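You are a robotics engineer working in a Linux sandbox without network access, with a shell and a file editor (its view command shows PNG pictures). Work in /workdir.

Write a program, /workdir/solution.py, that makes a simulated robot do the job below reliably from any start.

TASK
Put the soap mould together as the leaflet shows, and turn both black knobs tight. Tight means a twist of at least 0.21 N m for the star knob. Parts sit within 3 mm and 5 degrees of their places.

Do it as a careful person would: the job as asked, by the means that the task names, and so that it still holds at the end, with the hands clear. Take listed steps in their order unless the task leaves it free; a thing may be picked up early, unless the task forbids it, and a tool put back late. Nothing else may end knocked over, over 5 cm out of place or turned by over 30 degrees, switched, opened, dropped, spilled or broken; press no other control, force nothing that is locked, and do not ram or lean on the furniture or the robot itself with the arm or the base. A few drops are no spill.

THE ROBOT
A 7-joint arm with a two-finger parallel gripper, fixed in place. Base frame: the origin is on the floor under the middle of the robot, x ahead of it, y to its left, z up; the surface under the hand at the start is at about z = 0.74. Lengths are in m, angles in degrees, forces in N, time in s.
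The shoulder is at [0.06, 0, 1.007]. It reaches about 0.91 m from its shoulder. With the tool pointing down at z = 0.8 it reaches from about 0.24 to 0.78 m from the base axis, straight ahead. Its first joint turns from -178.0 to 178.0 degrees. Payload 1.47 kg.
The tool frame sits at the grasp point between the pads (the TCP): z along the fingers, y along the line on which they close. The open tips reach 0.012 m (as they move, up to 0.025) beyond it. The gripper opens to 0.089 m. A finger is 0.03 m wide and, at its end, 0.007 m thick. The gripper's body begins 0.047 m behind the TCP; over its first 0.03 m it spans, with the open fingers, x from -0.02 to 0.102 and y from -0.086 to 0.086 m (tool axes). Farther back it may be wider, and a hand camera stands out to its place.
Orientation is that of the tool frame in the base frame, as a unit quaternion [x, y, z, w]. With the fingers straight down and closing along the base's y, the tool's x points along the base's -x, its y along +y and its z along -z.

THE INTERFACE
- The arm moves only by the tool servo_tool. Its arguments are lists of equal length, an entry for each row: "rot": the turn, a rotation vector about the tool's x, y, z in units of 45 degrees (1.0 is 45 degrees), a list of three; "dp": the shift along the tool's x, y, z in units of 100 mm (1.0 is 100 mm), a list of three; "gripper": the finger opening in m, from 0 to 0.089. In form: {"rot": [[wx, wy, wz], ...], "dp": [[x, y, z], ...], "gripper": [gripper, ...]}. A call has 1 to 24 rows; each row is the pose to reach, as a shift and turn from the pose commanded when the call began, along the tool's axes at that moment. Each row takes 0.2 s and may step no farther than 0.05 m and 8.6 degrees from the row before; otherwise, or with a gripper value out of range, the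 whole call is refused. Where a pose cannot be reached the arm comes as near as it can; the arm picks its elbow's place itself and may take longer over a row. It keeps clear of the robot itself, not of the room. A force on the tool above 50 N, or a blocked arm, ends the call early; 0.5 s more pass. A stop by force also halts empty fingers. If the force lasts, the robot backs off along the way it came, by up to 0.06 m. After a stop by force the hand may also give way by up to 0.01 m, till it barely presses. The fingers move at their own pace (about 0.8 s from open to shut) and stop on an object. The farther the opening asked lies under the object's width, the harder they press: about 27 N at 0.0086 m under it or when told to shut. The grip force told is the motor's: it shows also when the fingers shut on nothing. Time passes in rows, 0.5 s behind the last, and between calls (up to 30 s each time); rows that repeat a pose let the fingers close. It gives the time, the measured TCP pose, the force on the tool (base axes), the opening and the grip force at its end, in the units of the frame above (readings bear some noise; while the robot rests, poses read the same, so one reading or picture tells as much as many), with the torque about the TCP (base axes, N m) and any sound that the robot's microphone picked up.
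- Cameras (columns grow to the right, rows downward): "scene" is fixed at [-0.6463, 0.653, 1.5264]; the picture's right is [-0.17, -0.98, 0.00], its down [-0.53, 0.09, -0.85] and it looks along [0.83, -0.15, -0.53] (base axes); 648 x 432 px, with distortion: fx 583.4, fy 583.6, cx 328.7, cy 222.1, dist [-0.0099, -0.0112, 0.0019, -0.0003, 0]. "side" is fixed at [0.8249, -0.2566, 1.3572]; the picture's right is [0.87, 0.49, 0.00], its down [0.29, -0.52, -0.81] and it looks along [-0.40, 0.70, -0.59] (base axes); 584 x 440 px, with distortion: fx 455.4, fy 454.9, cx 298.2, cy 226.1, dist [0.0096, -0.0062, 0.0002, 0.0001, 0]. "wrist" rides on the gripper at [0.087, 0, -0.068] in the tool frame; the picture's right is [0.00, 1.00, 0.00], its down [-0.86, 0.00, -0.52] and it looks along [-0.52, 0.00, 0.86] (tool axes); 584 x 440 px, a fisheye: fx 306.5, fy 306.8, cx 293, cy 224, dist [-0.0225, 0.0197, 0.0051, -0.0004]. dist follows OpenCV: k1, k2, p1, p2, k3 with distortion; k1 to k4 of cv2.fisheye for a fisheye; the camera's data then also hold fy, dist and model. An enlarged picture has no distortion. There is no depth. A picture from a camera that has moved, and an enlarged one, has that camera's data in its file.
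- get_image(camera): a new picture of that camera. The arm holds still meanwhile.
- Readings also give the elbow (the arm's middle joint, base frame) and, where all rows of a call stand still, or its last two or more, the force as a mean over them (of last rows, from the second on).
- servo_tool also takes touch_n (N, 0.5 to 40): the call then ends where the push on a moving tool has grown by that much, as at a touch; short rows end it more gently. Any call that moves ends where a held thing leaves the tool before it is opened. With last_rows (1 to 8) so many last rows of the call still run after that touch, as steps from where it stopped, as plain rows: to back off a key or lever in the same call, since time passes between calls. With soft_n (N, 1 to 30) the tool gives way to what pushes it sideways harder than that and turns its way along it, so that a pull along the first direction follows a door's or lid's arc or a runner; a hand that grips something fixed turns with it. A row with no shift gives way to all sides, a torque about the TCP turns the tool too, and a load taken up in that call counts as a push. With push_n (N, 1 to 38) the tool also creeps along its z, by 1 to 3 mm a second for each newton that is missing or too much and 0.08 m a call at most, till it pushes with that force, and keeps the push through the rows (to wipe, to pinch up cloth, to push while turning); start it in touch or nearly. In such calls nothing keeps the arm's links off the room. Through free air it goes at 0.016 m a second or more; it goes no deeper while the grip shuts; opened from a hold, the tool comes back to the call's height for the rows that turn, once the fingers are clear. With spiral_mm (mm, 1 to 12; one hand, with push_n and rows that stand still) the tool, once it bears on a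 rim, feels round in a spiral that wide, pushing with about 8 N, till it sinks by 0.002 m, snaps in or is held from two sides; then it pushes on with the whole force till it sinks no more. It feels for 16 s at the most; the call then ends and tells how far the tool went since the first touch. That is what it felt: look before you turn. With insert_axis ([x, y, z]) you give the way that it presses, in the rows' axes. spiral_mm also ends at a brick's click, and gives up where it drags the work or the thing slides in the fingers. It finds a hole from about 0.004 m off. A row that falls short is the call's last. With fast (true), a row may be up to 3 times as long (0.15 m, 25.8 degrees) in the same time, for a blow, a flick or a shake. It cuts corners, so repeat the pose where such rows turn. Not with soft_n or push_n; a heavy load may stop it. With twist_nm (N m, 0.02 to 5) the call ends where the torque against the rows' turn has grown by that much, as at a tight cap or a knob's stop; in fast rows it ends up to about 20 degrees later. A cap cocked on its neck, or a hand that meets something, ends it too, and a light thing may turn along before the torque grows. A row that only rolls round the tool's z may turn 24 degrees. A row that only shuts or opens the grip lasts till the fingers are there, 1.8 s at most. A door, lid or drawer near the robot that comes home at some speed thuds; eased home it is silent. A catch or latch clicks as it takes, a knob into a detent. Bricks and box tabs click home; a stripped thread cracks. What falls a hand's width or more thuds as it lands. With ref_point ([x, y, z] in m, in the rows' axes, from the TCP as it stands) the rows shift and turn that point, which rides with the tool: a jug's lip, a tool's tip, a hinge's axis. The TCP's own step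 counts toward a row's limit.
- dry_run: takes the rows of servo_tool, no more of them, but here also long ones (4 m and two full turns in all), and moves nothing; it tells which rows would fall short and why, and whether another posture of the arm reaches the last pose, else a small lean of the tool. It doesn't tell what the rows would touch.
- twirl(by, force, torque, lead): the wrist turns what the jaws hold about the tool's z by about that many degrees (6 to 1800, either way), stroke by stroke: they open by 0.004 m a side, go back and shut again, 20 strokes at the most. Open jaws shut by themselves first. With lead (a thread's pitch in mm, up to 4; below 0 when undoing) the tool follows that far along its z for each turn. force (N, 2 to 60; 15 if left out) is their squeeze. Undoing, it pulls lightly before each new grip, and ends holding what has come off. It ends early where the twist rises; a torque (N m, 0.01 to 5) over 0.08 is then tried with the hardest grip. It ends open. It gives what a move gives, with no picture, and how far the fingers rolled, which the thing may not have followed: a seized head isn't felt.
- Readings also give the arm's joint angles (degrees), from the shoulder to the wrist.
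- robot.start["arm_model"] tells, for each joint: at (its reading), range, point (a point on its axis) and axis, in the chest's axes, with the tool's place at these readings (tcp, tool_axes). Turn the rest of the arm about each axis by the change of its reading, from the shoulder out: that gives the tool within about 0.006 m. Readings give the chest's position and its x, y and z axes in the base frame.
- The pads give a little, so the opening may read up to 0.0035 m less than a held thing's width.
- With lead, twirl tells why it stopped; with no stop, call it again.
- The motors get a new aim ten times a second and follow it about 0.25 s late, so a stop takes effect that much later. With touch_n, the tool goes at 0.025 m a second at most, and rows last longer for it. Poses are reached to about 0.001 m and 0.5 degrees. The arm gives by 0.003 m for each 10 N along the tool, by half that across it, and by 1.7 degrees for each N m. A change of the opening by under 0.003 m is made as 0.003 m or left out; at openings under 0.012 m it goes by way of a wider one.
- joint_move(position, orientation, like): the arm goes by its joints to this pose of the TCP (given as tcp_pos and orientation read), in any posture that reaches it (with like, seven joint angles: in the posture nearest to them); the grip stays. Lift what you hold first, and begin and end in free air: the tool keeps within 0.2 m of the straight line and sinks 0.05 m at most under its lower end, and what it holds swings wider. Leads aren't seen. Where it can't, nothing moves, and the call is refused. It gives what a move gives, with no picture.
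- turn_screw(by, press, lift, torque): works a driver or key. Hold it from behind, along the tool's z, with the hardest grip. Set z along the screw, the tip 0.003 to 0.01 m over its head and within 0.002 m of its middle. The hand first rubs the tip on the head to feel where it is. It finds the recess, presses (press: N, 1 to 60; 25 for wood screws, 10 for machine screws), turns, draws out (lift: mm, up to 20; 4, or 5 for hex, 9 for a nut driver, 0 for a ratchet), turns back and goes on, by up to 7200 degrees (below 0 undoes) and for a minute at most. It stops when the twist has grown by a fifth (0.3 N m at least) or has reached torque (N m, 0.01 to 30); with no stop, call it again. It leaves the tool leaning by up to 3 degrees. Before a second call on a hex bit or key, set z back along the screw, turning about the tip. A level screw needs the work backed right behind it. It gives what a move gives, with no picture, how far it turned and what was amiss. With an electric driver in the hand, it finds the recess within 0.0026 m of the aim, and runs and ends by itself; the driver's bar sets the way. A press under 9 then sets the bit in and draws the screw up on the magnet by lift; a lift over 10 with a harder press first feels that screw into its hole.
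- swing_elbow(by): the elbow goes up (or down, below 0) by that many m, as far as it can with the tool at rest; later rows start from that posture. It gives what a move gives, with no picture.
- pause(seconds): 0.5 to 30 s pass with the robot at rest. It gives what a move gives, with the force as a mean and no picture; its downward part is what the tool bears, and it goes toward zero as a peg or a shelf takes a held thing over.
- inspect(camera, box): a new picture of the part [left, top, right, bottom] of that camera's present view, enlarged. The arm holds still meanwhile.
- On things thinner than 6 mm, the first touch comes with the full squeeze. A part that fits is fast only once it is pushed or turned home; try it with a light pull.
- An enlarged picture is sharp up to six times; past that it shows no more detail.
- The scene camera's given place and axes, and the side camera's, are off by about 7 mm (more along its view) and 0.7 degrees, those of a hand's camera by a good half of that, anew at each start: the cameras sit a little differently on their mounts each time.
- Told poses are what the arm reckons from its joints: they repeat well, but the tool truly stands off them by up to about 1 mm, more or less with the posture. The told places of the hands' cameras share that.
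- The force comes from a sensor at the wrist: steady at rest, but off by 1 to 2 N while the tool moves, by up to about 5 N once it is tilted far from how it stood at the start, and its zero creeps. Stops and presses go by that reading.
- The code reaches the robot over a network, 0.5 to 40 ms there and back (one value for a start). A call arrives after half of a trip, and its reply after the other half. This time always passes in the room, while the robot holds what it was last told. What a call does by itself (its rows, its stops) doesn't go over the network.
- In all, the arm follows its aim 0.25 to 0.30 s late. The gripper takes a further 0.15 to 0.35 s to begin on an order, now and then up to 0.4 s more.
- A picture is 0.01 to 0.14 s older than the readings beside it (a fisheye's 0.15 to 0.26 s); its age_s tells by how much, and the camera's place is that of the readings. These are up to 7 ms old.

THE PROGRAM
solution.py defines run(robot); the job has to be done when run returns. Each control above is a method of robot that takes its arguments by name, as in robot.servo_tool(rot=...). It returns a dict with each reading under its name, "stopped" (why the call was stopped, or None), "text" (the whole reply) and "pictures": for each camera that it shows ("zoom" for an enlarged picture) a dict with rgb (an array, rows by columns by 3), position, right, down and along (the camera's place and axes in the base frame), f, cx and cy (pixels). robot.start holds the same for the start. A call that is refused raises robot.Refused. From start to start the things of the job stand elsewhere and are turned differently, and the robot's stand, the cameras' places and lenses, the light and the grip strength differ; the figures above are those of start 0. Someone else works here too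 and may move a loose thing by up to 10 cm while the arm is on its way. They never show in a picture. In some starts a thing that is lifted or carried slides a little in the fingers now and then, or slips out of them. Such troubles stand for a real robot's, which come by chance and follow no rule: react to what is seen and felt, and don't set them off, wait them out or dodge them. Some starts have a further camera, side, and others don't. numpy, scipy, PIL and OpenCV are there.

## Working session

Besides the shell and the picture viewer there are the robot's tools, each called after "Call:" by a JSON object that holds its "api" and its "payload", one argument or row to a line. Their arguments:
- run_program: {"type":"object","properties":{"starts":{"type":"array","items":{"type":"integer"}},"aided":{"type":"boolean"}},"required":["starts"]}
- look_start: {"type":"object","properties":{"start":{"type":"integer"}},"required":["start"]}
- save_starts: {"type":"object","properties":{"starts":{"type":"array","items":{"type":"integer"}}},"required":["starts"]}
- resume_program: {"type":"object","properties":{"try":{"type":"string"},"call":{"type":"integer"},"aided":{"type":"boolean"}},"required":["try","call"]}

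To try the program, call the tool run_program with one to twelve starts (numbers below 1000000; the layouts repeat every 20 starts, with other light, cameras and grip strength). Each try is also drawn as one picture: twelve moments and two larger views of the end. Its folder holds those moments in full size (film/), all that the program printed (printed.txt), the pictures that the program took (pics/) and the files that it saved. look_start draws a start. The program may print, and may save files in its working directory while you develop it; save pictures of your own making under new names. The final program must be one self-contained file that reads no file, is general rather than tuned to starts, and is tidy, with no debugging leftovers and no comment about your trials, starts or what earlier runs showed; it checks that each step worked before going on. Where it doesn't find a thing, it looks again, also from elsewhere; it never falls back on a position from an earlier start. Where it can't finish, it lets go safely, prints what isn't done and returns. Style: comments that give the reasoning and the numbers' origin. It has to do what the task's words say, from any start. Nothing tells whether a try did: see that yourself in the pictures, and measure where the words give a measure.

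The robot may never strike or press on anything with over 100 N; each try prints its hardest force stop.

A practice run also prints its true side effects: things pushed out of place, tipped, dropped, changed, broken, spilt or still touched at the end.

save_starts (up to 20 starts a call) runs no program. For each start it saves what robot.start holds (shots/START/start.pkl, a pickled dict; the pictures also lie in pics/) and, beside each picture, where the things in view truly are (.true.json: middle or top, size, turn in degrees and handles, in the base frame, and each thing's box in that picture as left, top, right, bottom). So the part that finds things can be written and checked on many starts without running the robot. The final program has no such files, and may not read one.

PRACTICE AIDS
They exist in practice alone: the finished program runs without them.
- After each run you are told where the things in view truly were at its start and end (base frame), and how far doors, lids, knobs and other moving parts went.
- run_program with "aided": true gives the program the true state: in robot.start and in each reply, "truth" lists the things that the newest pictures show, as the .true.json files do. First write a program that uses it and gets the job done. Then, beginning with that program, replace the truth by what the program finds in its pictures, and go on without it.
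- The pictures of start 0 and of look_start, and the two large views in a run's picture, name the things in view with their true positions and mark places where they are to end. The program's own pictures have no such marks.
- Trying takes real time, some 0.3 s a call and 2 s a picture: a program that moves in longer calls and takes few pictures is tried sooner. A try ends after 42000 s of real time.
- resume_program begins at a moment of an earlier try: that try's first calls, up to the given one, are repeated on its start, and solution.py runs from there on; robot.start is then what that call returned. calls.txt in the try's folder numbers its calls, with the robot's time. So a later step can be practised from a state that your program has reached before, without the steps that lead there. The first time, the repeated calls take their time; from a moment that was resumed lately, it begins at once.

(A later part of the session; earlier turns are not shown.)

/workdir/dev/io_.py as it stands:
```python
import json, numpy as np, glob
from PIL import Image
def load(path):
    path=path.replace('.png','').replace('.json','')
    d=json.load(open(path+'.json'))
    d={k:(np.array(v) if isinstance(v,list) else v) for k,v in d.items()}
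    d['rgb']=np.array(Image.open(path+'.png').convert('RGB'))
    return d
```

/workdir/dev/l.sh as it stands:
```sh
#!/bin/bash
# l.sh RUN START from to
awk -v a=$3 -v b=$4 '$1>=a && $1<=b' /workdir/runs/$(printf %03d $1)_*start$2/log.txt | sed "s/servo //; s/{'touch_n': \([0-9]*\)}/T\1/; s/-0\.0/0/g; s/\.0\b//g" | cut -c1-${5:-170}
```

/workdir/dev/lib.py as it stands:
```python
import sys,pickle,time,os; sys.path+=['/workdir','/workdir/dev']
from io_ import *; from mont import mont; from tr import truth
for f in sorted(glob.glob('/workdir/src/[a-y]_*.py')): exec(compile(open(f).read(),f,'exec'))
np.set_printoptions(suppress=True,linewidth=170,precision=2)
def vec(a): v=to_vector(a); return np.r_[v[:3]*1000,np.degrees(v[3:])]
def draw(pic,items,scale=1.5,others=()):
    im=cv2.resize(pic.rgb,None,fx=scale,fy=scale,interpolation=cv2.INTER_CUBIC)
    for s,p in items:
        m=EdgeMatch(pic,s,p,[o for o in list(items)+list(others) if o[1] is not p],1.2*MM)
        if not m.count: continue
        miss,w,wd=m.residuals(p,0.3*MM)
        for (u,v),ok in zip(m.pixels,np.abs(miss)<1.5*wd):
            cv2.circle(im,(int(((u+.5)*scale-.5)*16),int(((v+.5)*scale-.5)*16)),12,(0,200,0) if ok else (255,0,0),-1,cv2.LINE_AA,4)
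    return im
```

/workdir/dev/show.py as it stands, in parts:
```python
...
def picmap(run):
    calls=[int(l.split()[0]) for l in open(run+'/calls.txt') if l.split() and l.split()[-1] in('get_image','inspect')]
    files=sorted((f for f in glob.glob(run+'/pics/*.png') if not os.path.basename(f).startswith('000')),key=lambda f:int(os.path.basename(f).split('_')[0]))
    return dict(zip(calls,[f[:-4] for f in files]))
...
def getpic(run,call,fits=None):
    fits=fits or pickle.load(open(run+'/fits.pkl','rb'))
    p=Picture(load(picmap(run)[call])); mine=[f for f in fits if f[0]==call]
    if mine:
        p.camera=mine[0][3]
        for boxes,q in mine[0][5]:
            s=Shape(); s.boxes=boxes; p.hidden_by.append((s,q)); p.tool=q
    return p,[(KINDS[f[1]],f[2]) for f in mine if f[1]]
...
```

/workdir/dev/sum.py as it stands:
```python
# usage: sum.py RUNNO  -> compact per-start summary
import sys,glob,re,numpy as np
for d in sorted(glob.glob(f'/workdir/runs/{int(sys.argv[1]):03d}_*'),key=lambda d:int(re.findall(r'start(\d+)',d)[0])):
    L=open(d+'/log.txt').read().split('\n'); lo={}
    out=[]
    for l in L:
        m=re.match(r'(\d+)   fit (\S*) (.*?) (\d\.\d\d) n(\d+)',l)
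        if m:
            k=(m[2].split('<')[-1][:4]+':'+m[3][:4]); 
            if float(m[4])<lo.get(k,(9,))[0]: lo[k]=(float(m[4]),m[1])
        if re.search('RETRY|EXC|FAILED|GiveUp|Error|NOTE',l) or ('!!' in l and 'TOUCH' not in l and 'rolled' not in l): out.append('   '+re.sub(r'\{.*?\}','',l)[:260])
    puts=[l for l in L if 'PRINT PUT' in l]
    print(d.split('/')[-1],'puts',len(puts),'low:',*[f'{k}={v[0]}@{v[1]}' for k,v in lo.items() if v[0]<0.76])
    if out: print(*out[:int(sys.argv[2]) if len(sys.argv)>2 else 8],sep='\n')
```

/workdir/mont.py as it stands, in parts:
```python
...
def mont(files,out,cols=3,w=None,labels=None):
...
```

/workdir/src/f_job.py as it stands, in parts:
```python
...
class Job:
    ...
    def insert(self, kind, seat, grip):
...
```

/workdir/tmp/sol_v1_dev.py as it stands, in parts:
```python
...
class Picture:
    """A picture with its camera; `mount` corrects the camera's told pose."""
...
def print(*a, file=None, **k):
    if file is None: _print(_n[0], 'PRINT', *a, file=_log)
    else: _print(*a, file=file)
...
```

Call:
{"api": "run_program", "payload": {
  "starts": [0,1,4,5,6,7,8,9],
  "aided": true
}}

```text
start 0: the program ran to its end; ended at 110 s after 63 calls; force stops 0; side effects: mould side0 is still touched; picture: runs/011_start0/film.png
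truly, at the start (base frame, m): soap mould plate middle [0.4, 0.4, 0.789], turned 126.0 degrees; mould side board middle [0.143, 0.705, 0.775], turned 49.0 degrees; mould end board middle [0.644, 0.305, 0.772], turned 53.0 degrees; mould divider middle [0.689, 0.271, 0.772], turned 53.0 degrees; mould side board middle [0.196, 0.659, 0.775], turned 49.0 degrees; mould end board middle [0.734, 0.238, 0.772], turned 53.0 degrees; mould divider middle [0.779, 0.205, 0.772], turned 53.0 degrees; wooden clamp bar middle [0.19, 0.56, 0.759], turned 53.0 degrees; star knob middle [0.594, 0.18, 0.754], turned -37.0 degrees; star knob middle [0.675, 0.12, 0.754], turned -37.0 degrees; second soap mould tray middle [0.682, 0.214, 0.749], turned -37.0 degrees
truly, at the end (base frame, m): soap mould plate middle [0.4, 0.4, 0.789], turned 126.0 degrees; mould side board middle [0.364, 0.375, 0.891], turned 127.0 degrees; mould end board middle [0.644, 0.305, 0.772], turned 53.0 degrees; mould divider middle [0.689, 0.271, 0.772], turned 53.0 degrees; mould side board middle [0.436, 0.428, 0.782], turned 126.0 degrees; mould end board middle [0.734, 0.238, 0.772], turned 53.0 degrees; mould divider middle [0.779, 0.205, 0.772], turned 53.0 degrees; wooden clamp bar middle [0.19, 0.56, 0.759], turned 53.0 degrees; star knob middle [0.594, 0.18, 0.754], turned -37.0 degrees; star knob middle [0.675, 0.12, 0.754], turned -37.0 degrees; first soap mould tray middle [0.199, 0.656, 0.749], turned -41.0 degrees; second soap mould tray middle [0.682, 0.214, 0.749], turned -37.0 degrees; soap mould leaflet middle [0.675, 0.649, 0.873], turned -47.0 degrees

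  File "solution.py", line 985, in assemble
    raise GiveUp("holding")
<run_path>.GiveUp: holding

start 1: the program ran to its end; ended at 351 s after 207 calls; force stops 0; side effects: none; picture: runs/011_start1/film.png
truly, at the start (base frame, m): soap mould plate middle [0.457, 0.417, 0.789], turned -123.0 degrees; mould side board middle [0.186, 0.64, 0.775], turned 38.0 degrees; mould end board middle [0.613, 0.214, 0.772], turned 51.0 degrees; mould divider middle [0.656, 0.178, 0.772], turned 51.0 degrees; mould side board middle [0.229, 0.585, 0.775], turned 38.0 degrees; mould end board middle [0.7, 0.143, 0.772], turned 51.0 degrees; mould divider middle [0.743, 0.107, 0.772], turned 51.0 degrees; wooden clamp bar middle [0.126, 0.679, 0.747], turned -143.0 degrees; star knob middle [0.558, 0.091, 0.754], turned -39.0 degrees; star knob middle [0.635, 0.028, 0.754], turned -39.0 degrees; second soap mould tray middle [0.647, 0.121, 0.749], turned -39.0 degrees
truly, at the end (base frame, m): soap mould plate middle [0.457, 0.417, 0.789], turned -123.0 degrees; mould side board middle [0.419, 0.442, 0.782], turned 57.0 degrees; mould end board middle [0.502, 0.487, 0.785], turned -33.0 degrees; mould divider middle [0.472, 0.44, 0.785], turned -33.0 degrees; mould side board middle [0.494, 0.393, 0.782], turned 57.0 degrees; mould end board middle [0.411, 0.348, 0.785], turned -33.0 degrees; mould divider middle [0.441, 0.394, 0.786], turned -34.0 degrees; wooden clamp bar middle [0.126, 0.679, 0.747], turned -143.0 degrees; star knob middle [0.558, 0.091, 0.754], turned -39.0 degrees; star knob middle [0.635, 0.028, 0.754], turned -39.0 degrees; first soap mould tray middle [0.232, 0.581, 0.749], turned -52.0 degrees; gift box middle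 [-0.177, 0.799, 0.885], turned 45.0 degrees; small parcel middle [-0.071, 0.99, 0.9], turned 45.0 degrees; gift box lid middle [-0.232, 0.854, 0.977], turned to 110.0 degrees (shut 0.0, open 115.0)
truly, parts that move: gift box lid turns from 0 (shut) to 115 (open) degrees: 110 at the start, 110 to 110 on the way, 110 at the end
 File "solution.py", line 988, in assemble
    raise GiveUp("attempts")
<run_path>.GiveUp: attempts

start 4: the program ran to its end; ended at 699 s after 238 calls; force stops 0; side effects: none; picture: runs/011_start4/film.png
truly, at the start (base frame, m): soap mould plate middle [0.441, 0.36, 0.789], turned -153.0 degrees; mould side board middle [0.141, 0.586, 0.775], turned 54.0 degrees; mould end board middle [0.619, 0.185, 0.772], turned 34.0 degrees; mould divider middle [0.65, 0.138, 0.772], turned 34.0 degrees; mould side board middle [0.198, 0.545, 0.775], turned 54.0 degrees; mould end board middle [0.681, 0.091, 0.772], turned 34.0 degrees; mould divider middle [0.712, 0.045, 0.772], turned 34.0 degrees; wooden clamp bar middle [0.253, 0.44, 0.759], turned -121.0 degrees; star knob middle [0.53, 0.083, 0.754], turned -56.0 degrees; star knob middle [0.585, 0.0, 0.754], turned -56.0 degrees; first soap mould tray middle [0.202, 0.542, 0.749], turned -36.0 degrees
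truly, at the end (base frame, m): soap mould plate middle [0.441, 0.361, 0.789], turned -153.0 degrees; mould side board middle [0.462, 0.321, 0.782], turned 27.0 degrees; mould end board middle [0.515, 0.399, 0.785], turned 117.0 degrees; mould divider middle [0.465, 0.373, 0.785], turned 118.0 degrees; mould side board middle [0.42, 0.401, 0.782], turned 27.0 degrees; mould end board middle [0.368, 0.323, 0.785], turned 117.0 degrees; mould divider middle [0.417, 0.349, 0.785], turned 117.0 degrees; wooden clamp bar middle [0.441, 0.361, 0.82], turned -153.0 degrees; star knob middle [0.541, 0.412, 0.836], turned -81.0 degrees; star knob middle [0.342, 0.309, 0.836], turned -18.0 degrees; soap mould leaflet middle [0.683, 0.537, 0.873], turned -36.0 degrees; second soap mould tray middle [0.624, 0.086, 0.749], turned -56.0 degrees; first soap mould tray middle [0.202, 0.542, 0.749], turned -36.0 degrees
truly, parts that move: gift box lid turns from 0 (shut) to 115 (open) degrees: 110 at the start, 110 to 110 on the way, 110 at the end

start 5: the program ran to its end; ended at 735 s after 267 calls; force stops 0; side effects: none; picture: runs/011_start5/film.png
truly, at the start (base frame, m): soap mould plate middle [0.46, 0.387, 0.789], turned -110.0 degrees; mould side board middle [0.156, 0.633, 0.775], turned 42.0 degrees; mould end board middle [0.589, 0.26, 0.772], turned 43.0 degrees; mould divider middle [0.627, 0.22, 0.772], turned 43.0 degrees; mould side board middle [0.203, 0.581, 0.775], turned 42.0 degrees; mould end board middle [0.666, 0.179, 0.772], turned 43.0 degrees; mould divider middle [0.704, 0.138, 0.772], turned 43.0 degrees; wooden clamp bar middle [0.253, 0.526, 0.759], turned 42.0 degrees; star knob middle [0.518, 0.146, 0.754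], turned -47.0 degrees; star knob middle [0.587, 0.073, 0.754], turned -47.0 degrees; second soap mould tray middle [0.611, 0.164, 0.749], turned -47.0 degrees
truly, at the end (base frame, m): soap mould plate middle [0.46, 0.387, 0.789], turned -110.0 degrees; mould side board middle [0.502, 0.372, 0.782], turned 70.0 degrees; mould end board middle [0.489, 0.465, 0.785], turned -20.0 degrees; mould divider middle [0.47, 0.413, 0.785], turned -20.0 degrees; mould side board middle [0.418, 0.402, 0.782], turned 70.0 degrees; mould end board middle [0.432, 0.309, 0.785], turned -20.0 degrees; mould divider middle [0.451, 0.361, 0.785], turned -20.0 degrees; wooden clamp bar middle [0.46, 0.387, 0.82], turned 70.0 degrees; star knob middle [0.422, 0.282, 0.836], turned -87.0 degrees; star knob middle [0.498, 0.492, 0.836], turned -29.0 degrees; soap mould leaflet middle [0.7, 0.593, 0.873], turned -53.0 degrees; first soap mould tray middle [0.206, 0.578, 0.749], turned -48.0 degrees; second soap mould tray middle [0.611, 0.164, 0.749], turned -47.0 degrees

start 6: the program ran to its end; ended at 526 s after 221 calls; force stops 0; side effects: none; picture: runs/011_start6/film.png
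truly, at the start (base frame, m): soap mould plate middle [0.504, 0.382, 0.789], turned 16.0 degrees; mould side board middle [0.239, 0.673, 0.775], turned 32.0 degrees; mould end board middle [0.703, 0.221, 0.772], turned 49.0 degrees; mould divider middle [0.745, 0.184, 0.772], turned 49.0 degrees; mould side board middle [0.276, 0.614, 0.775], turned 32.0 degrees; mould end board middle [0.787, 0.147, 0.772], turned 49.0 degrees; mould divider middle [0.83, 0.111, 0.772], turned 49.0 degrees; wooden clamp bar middle [0.315, 0.55, 0.759], turned 32.0 degrees; star knob middle [0.644, 0.1, 0.754], turned -41.0 degrees; star knob middle [0.719, 0.034, 0.754], turned -41.0 degrees; second soap mould tray middle [0.734, 0.127, 0.749], turned -41.0 degrees
truly, at the end (base frame, m): soap mould plate middle [0.504, 0.382, 0.789], turned 16.0 degrees; mould side board middle [0.517, 0.339, 0.782], turned 16.0 degrees; mould end board middle [0.584, 0.405, 0.785], turned 106.0 degrees; mould divider middle [0.531, 0.389, 0.785], turned 106.0 degrees; mould side board middle [0.492, 0.425, 0.782], turned 16.0 degrees; mould end board middle [0.424, 0.359, 0.785], turned 106.0 degrees; mould divider middle [0.478, 0.374, 0.785], turned 106.0 degrees; wooden clamp bar middle [0.505, 0.383, 0.82], turned 16.0 degrees; star knob middle [0.396, 0.352, 0.836], turned -147.0 degrees; star knob middle [0.696, 0.086, 0.754], turned -40.0 degrees; second soap mould tray middle [0.734, 0.127, 0.749], turned -41.0 degrees; yellow t-shirt middle [0.987, -0.124, 0.775], its own corners (two of the hem, then the upper outer ends) [[1.041, -0.185, 0.742], [0.974, -0.144, 0.741], [1.045, -0.043, 0.741], [0.978, -0.219, 0.743]], the middle of its top edge [0.959, -0.022, 0.742], 17% lying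 open
ip
    raise GiveUp(f"the {kind.name} is out of reach")
<run_path>.GiveUp: the knob is out of reach

start 7: the program ran to its end; ended at 680 s after 233 calls; force stops 0; side effects: none; picture: runs/011_start7/film.png
truly, at the start (base frame, m): soap mould plate middle [0.32, 0.399, 0.789], turned -95.0 degrees; mould side board middle [0.073, 0.729, 0.775], turned 36.0 degrees; mould end board middle [0.495, 0.249, 0.772], turned 45.0 degrees; mould divider middle [0.534, 0.21, 0.772], turned 45.0 degrees; mould side board middle [0.114, 0.673, 0.775], turned 36.0 degrees; mould end board middle [0.574, 0.17, 0.772], turned 45.0 degrees; mould divider middle [0.614, 0.131, 0.772], turned 45.0 degrees; wooden clamp bar middle [0.115, 0.569, 0.759], turned 28.0 degrees; star knob middle [0.428, 0.133, 0.754], turned -45.0 degrees; star knob middle [0.499, 0.062, 0.754], turned -45.0 degrees; second soap mould tray middle [0.52, 0.154, 0.749], turned -45.0 degrees
truly, at the end (base frame, m): soap mould plate middle [0.32, 0.399, 0.789], turned -95.0 degrees; mould side board middle [0.275, 0.403, 0.782], turned 85.0 degrees; mould end board middle [0.313, 0.316, 0.785], turned -5.0 degrees; mould divider middle [0.318, 0.372, 0.785], turned -5.0 degrees; mould side board middle [0.365, 0.395, 0.782], turned 85.0 degrees; mould end board middle [0.328, 0.482, 0.785], turned -5.0 degrees; mould divider middle [0.322, 0.426, 0.785], turned -5.0 degrees; wooden clamp bar middle [0.321, 0.4, 0.82], turned 85.0 degrees; star knob middle [0.329, 0.51, 0.836], turned -14.0 degrees; star knob middle [0.31, 0.287, 0.836], turned -36.0 degrees; soap mould leaflet middle [0.62, 0.523, 0.873], turned -37.0 degrees; first soap mould tray middle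 [0.117, 0.669, 0.749], turned -54.0 degrees; second soap mould tray middle [0.519, 0.154, 0.749], turned -45.0 degrees

start 8: the program ran to its end; ended at 728 s after 236 calls; force stops 0; side effects: none; picture: runs/011_start8/film.png
truly, at the start (base frame, m): soap mould plate middle [0.506, 0.037, 0.789], turned -7.0 degrees; mould side board middle [0.515, 0.375, 0.775], turned 2.0 degrees; mould end board middle [0.493, -0.243, 0.772], turned 19.0 degrees; mould divider middle [0.511, -0.296, 0.772], turned 19.0 degrees; mould side board middle [0.518, 0.305, 0.775], turned 2.0 degrees; mould end board middle [0.529, -0.349, 0.772], turned 19.0 degrees; mould divider middle [0.548, -0.402, 0.772], turned 19.0 degrees; wooden clamp bar middle [0.485, 0.183, 0.759], turned -169.0 degrees; star knob middle [0.381, -0.319, 0.754], turned -71.0 degrees; star knob middle [0.414, -0.413, 0.754], turned -71.0 degrees; second soap mould tray middle [0.473, -0.34, 0.749], turned -71.0 degrees; yellow t-shirt middle [0.46, -0.686, 0.775], its own corners (two of the hem, then the upper outer ends) [[0.455, -0.767, 0.742], [0.437, -0.691, 0.741], [0.558, -0.67, 0.741], [0.387, -0.747, 0.743]], the middle of its top edge [0.513, -0.594, 0.742], 17% lying open
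truly, at the end (base frame, m): soap mould plate middle [0.505, 0.037, 0.789], turned -7.0 degrees; mould side board middle [0.5, -0.007, 0.782], turned -6.0 degrees; mould end board middle [0.588, 0.028, 0.785], turned 84.0 degrees; mould divider middle [0.477, 0.04, 0.785], turned 84.0 degrees; mould side board middle [0.51, 0.082, 0.782], turned -6.0 degrees; mould end board middle [0.423, 0.047, 0.785], turned 84.0 degrees; mould divider middle [0.533, 0.034, 0.785], turned 84.0 degrees; wooden clamp bar middle [0.506, 0.037, 0.82], turned 173.0 degrees; star knob middle [0.394, 0.05, 0.836], turned -55.0 degrees; star knob middle [0.616, 0.024, 0.836], turned -45.0 degrees; first soap mould tray middle [0.518, 0.3, 0.749], turned -88.0 degrees; soap mould leaflet middle [0.813, 0.025, 0.873], turned -91.0 degrees; second soap mould tray middle [0.473, -0.34, 0.749], turned -71.0 degrees

start 9: the program ran to its end; ended at 722 s after 237 calls; force stops 0; side effects: none; picture: runs/011_start9/film.png
truly, at the start (base frame, m): soap mould plate middle [0.404, 0.264, 0.789], turned 0.0 degrees; mould side board middle [0.183, 0.615, 0.775], turned 37.0 degrees; mould end board middle [0.622, 0.151, 0.772], turned 52.0 degrees; mould divider middle [0.666, 0.117, 0.772], turned 52.0 degrees; mould side board middle [0.225, 0.559, 0.775], turned 37.0 degrees; mould end board middle [0.71, 0.083, 0.772], turned 52.0 degrees; mould divider middle [0.755, 0.049, 0.772], turned 52.0 degrees; wooden clamp bar middle [0.27, 0.499, 0.759], turned 37.0 degrees; star knob middle [0.57, 0.027, 0.754], turned -38.0 degrees; star knob middle [0.649, -0.034, 0.754], turned -38.0 degrees; soap mould leaflet middle [0.723, 0.463, 0.873], turned -35.0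 degrees; second soap mould tray middle [0.658, 0.06, 0.749], turned -38.0 degrees; first soap mould tray middle [0.228, 0.555, 0.749], turned -53.0 degrees
truly, at the end (base frame, m): soap mould plate middle [0.404, 0.264, 0.789], turned 0.0 degrees; mould side board middle [0.405, 0.219, 0.782], turned 0.0 degrees; mould end board middle [0.321, 0.263, 0.785], turned 90.0 degrees; mould divider middle [0.377, 0.264, 0.785], turned 91.0 degrees; mould side board middle [0.404, 0.309, 0.782], turned 0.0 degrees; mould end board middle [0.487, 0.265, 0.785], turned 91.0 degrees; mould divider middle [0.432, 0.265, 0.785], turned 90.0 degrees; wooden clamp bar middle [0.405, 0.265, 0.82], turned 1.0 degrees; star knob middle [0.516, 0.265, 0.836], turned -47.0 degrees; star knob middle [0.292, 0.263, 0.836], turned 15.0 degrees; soap mould leaflet middle [0.723, 0.463, 0.873], turned -35.0 degrees; second soap mould tray middle [0.659, 0.06, 0.749], turned -38.0 degrees
```

```bash
cd /workdir && python3 dev/sum.py 11
```

```text
011_start0 puts 1 low: held:side=0.57@61 hove:moul=0.72@61
   61 PRINT RETRY side board: it does not sit in the fingers as it should
   EXC  should
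       raise GiveUp("holding")
   <run_path>.GiveUp: holding
011_start1 puts 7 low: hove:moul=0.75@117
   157 PRINT RETRY clamp bar: the fingers met something
   172 PRINT RETRY clamp bar: the fingers met something
   187 PRINT RETRY clamp bar: the fingers met something
   202 PRINT RETRY clamp bar: the fingers met something
   EXC Traceback (most recent call last):
       raise GiveUp("attempts")
   <run_path>.GiveUp: attempts
011_start4 puts 12 low: hove:moul=0.75@78 look:moul=0.68@85
011_start5 puts 12 low: hove:moul=0.74@75 look:moul=0.74@128
   160 M take servo 7  t278 [274.2 545.8 806.0] F [-0.3 -0.4 0.1] Tz-0.01 w0.0 g22 j7:30 !! stopped in row 7: the held thing left the tool; the commanded pose is now the measured one
   160 PRINT RETRY clamp bar: it slipped out of the fingers
   231 PRINT RETRY knob: the grip has the wrong width
011_start6 puts 10 low: meas:side=0.71@37 take:knob=0.09@180
   180 PRINT RETRY knob: it is no longer where it was
   EXC   ~~~~~~~~~~~~~^^^^^^^^^^^^
       raise GiveUp(f"the  is out of reach")
   <run_path>.GiveUp: the knob is out of reach
011_start7 puts 11 low:
011_start8 puts 11 low: hove:moul=0.7@51 look:moul=0.74@60
011_start9 puts 12 low: meas:side=0.68@36
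```

```bash
cd /workdir && dev/l.sh 11 0 45 63; echo; dev/l.sh 11 5 158 166 | grep -v ' M search'; dev/l.sh 11 5 226 236| grep -v ' M search'; echo; dev/l.sh 11 6 175 181; echo; dev/l.sh 11 1 155 157; python3 dev/show.py runs/011_start0 3 520 47 49 61
```

```text
45   find loose<search side board 0.46 n183[468.3 384.1 775.2]125/0
46 M search<take 15  t84 [321.4 309.9 1049.5] F [0.2 0.3 0] Tz0.03 w88.8 g0 j7:6 
47   find loose<search side board 0.58 n337[329 362.1 775.2]126/1 0.57 n132[440.7 431.8 775.5]126/0 0.32 n478[301.8 524.4 775.2]48/0
48 M search<take 19  t89 [19.9 526.5 1049.7] F [0.1 0.3 0] Tz0.03 w88.8 g0 j7:-1 
49   find loose<search side board 0.89 n376[142.8 704.7 775.8]49/0
50 M search<take 11  t92 [136.3 640 956.4] F [0.4 0.4 -0.1] Tz0.02 w88.8 g0 j7:1 
51   find loose<search side board 0.80 n349[142.8 705 775.2]48/0
52 M take 13  t96 [138.1 699.6 852.5] F [0.3 0.1 -0.2] Tz0.01 w34.3 g0 j7:39 
53   TRUE small parcel [-71 1061 900] 45 0
53   fit measure<take side board 0.80 n323 d [-0.1 0.6 0.5 -0.1 0 0.1] @ [142.3 705.3 775.7] 48.5
54 M take 3  t98 [139.9 702.8 836.4] F [0 0.2 -0.2] Tz0 w22.4 g0 j7:39 
55 M take 8 T5 t100 [142.6 705.2 808.5] F [0 0.2 -0.1] Tz0 w22.4 g0 j7:39 
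56 M take 3  t102 [142.6 705.2 808.6] F [0 0 -0.1] Tz0.04 w9.9 g27 j7:39 
57 M take 7  t103 [142.6 705.8 834.1] F [0.1 0 -1.1] Tz0 w9.9 g27 j7:39 
58   fit measure<held side board 0.90 n199 d [0.4 0.1 -0.8 0 -0.3 -0.2] @ [142.4 705.6 800.5] 48.1
59 M insert 24  t109 [364 375 923.2] F [0.2 0 -1] Tz0.01 w9.9 g27 j7:-87 
60 M insert 1  t110 [363.6 374.9 924] F [0.2 0 -1] Tz0.01 w9.9 g27 j7:-87 
61   fit look_at_mould<hover mould 0.72 n362 d [-0.6 -0.3 -0.1 0 0 0.6] @ [399.2 400.4 757.1] 126.7
61   fit measure<held side board 0.57 n197 d [-0.6 0.1 -0.6 0.1 0.4 0] @ [364.1 374.2 889.8] 126.5
61 PRINT RETRY side board: it does not sit in the fingers as it should

158 M take 8 T5 t275 [273.7 545.2 781.2] F [0 -0.1 0] Tz0 w40 g0 j7:30 
159 M take 3  t276 [273.7 545.2 781.2] F [0 -0.2 0.2] Tz0 w28 g28 j7:30 
160 M take 7  t278 [274.2 545.8 806] F [-0.3 -0.4 0.1] Tz01 w0 g22 j7:30 !! stopped in row 7: the held thing left the tool; the commanded pose is now the measured one
160 PRINT RETRY clamp bar: it slipped out of the fingers
163 M let_go 1  t279 [274.2 545.8 806] F [-0.3 -0.3 0] Tz01 w0 g22 j7:30 
164 M let_go 3  t281 [274.2 545.8 806] F [-0.3 -0.3 0] Tz02 w3.9 g0 j7:30 
165 M let_go 5  t282 [274.2 545.2 846.2] F [-0.1 -0.3 -0.5] Tz0 w3.9 g0 j7:29 
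226 M take 13  t529 [586.3 72.9 818.4] F [0 0.3 -0.2] Tz0 w53.5 g0 j7:28 
227   TRUE star knob [582 89 754] -49 0
228   TRUE star knob [575 110 754] -55 0
228   fit measure<take knob 0.98 n100 d [-0.1 0.4 0.3 -0.1 0 0] @ [585.9 73.3 753.9] 43.4
229 M take 3  t530 [585.7 73.5 801.7] F [0 -0.1 -0.1] Tz0 w41.7 g0 j7:28 
230 M take 8 T5 t532 [586.4 73.6 772.7] F [0.1 0.1 -0.6] Tz0 w41.7 g0 j7:29 
231 M take 3  t534 [586.8 73.1 773.1] F [-0.1 -0.2 -0.1] Tz0 w0 g22 j7:28 
231 PRINT RETRY knob: the grip has the wrong width
232   TRUE star knob [557 165 754] -60 0
234 M let_go 1  t535 [586.8 73.1 773.1] F [0 -0.2 0.1] Tz01 w0 g22 j7:28 
235 M let_go 3  t537 [586.8 73.1 773.1] F [0 -0.3 0.1] Tz01 w3.9 g0 j7:28 
236 M let_go 6  t538 [586.9 72.8 813.4] F [-0.1 0.1 0.4] Tz01 w3.9 g0 j7:28 

175 M search<take 10  t300 [656.2 30.2 933.3] F [0.6 -0.4 0.2] Tz0.02 w88.7 g0 j7:10 
176   find loose<search knob 0.74 n100[719.9 35 754.1]51/0 0.18 n100[706.4 6.2 754]29/0
177   fit measure<search knob 0.98 n100 d [-0.8 -0.9 -0.5 0 0 -1.3] @ [720.1 33.8 753.6] 49.2
178 M take 11  t304 [720.7 33.9 817.7] F [0.7 -0.3 0.1] Tz0.02 w52.8 g0 j7:24 
179   TRUE star knob [696 86 754] -40 0
180   fit measure<take knob 0.09 n100 d [3.4 16.6 0 0 0 2] @ [709.7 47.2 753.6] 51.2
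180 PRINT RETRY knob: it is no longer where it was

155   fit measure<take clamp bar 0.98 n224 d [1.5 0.4 -2.2 0.3 0 0] @ [126.7 678.9 746.6] 37.5
156 M take 3  t271 [102.1 661 795.9] F [-0.1 0.5 -0.1] Tz0.01 w39.6 g0 j7:-125 
157 M take 7 T5 t273 [102 661.2 775.7] F [-0.1 0.1 0.6] Tz0 w39.9 g0 j7:-125 !! stopped in row 7: TOUCH
157 PRINT RETRY clamp bar: the fingers met something
```

View /workdir/tmp/m.png

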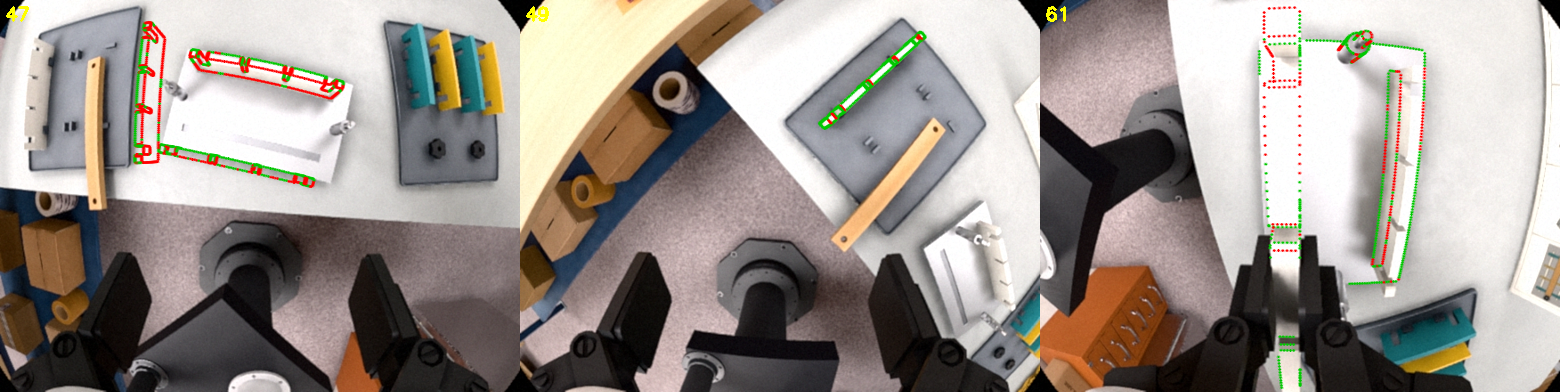

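```bash
cd /workdir
dev/l.sh 11 0 36 45 | grep -v ' M '; cat > dev/t_floor.py <<'EOF'
from show import *
import lib
for r in sorted(glob.glob('runs/01[01]_*')):
    pm=picmap(r); out={'wrist':[],'zoom':[]}
    for c,f in list(pm.items())[::4]:
        p=Picture(load(f)); g=p.smooth
        g=(g[:-4]+g[2:-2]+g[4:])/3; s=np.linalg.norm(g[:,2:]-g[:,:-2],axis=2)/2; L=g[:,1:-1].mean(2)
        out[f.split('_')[-1]].append([np.percentile(s,30),np.percentile(s[L>np.percentile(L,70)],30),np.percentile(s[L>np.percentile(L,93)],30),np.percentile(L,93)])
    print(r,*[np.round(np.median(v,0),2) for v in out.values() if v], np.round(np.percentile(np.array(out['wrist'])[:,1],[0,100]),2))
EOF
python3 dev/t_floor.py
```

```text
36   TRUE mould side board [436 428 782] 126 0
36   fit look_at_mould mould 0.88 n645 d [0.4 0.4 -0.6 0 0 0] @ [398.6 400.7 757.1] 126.1
36   fit measure side board 0.81 n321 d [0.7 -0.7 0.3 -0.1 -0.1 0] @ [435.1 428.1 781.7] 126.1
38   find loose<search side board 0.79 n493[142.3 705.6 775.1]49/1 0.37 n487[20.2 785.2 775.5]45/0 0.28 n228[402.3 470.1 775.2]124/0
40   find loose<search side board 0.63 n349[142.4 705.1 776.2]48/0
42   find loose<search side board 0.55 n489[106.1 663.6 775.9]48/1 0.39 n183[396.6 484.4 775.4]126/0
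45   find loose<search side board 0.46 n183[468.3 384.1 775.2]125/0
runs/010_start2 [  0.77   0.6    0.55 201.3 ] [0.53 0.7 ]
runs/010_start3 [  0.9    0.71   0.66 213.03] [  0.62   0.58   0.58 195.12] [0.57 0.81]
runs/011_start0 [  0.75   0.47   0.27 252.59] [0.39 0.63]Traceback (most recent call last):
  File "/workdir/dev/t_floor.py", line 8, in <module>
    out[f.split('_')[-1]].append([np.percentile(s,30),np.percentile(s[L>np.percentile(L,70)],30),np.percentile(s[L>np.percentile(L,93)],30),np.percentile(L,93)])
    ~~~^^^^^^^^^^^^^^^^^^
KeyError: 'scene'
```

```bash
cd /workdir && sed -i "s/out={'wrist':\[\],'zoom':\[\]}/out={'wrist':[],'zoom':[],'scene':[]}/" dev/t_floor.py && python3 dev/t_floor.py 2>&1 | tail -7; python3 - <<'EOF'
import sys; sys.path.insert(0,'dev')
from show import *
a=getpic('runs/011_start0',40)[0].rgb; b=getpic('runs/011_start0',61)[0].rgb
b2=np.clip((b.astype(float)-215)*6,0,255).astype(np.uint8)
mont([a[:220,200:420],b[:300,180:480],b2[:300,180:480]],'tmp/m.png',3,520)
EOF
```

```text
runs/011_start1 [  0.62   0.48   0.41 218.24] [  0.54   0.26   0.11 254.48] [0.39 0.59]
runs/011_start4 [  0.66   0.5    0.47 196.89] [  0.43   0.39   0.35 184.42] [0.42 0.58]
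runs/011_start5 [  0.58   0.42   0.24 246.67] [  0.34   0.3    0.27 232.37] [0.25 0.59]
runs/011_start6 [  0.66   0.47   0.39 209.78] [  0.43   0.36   0.34 173.82] [  0.35   0.1    0.06 254.85] [0.37 0.59]
runs/011_start7 [  0.58   0.39   0.33 223.24] [  0.24   0.2    0.15 218.5 ] [0.29 0.56]
runs/011_start8 [  0.51   0.37   0.38 183.06] [  0.28   0.25   0.24 205.92] [0.31 0.43]
runs/011_start9 [  0.57   0.41   0.37 213.14] [  0.37   0.31   0.31 212.47] [0.29 0.54]
```

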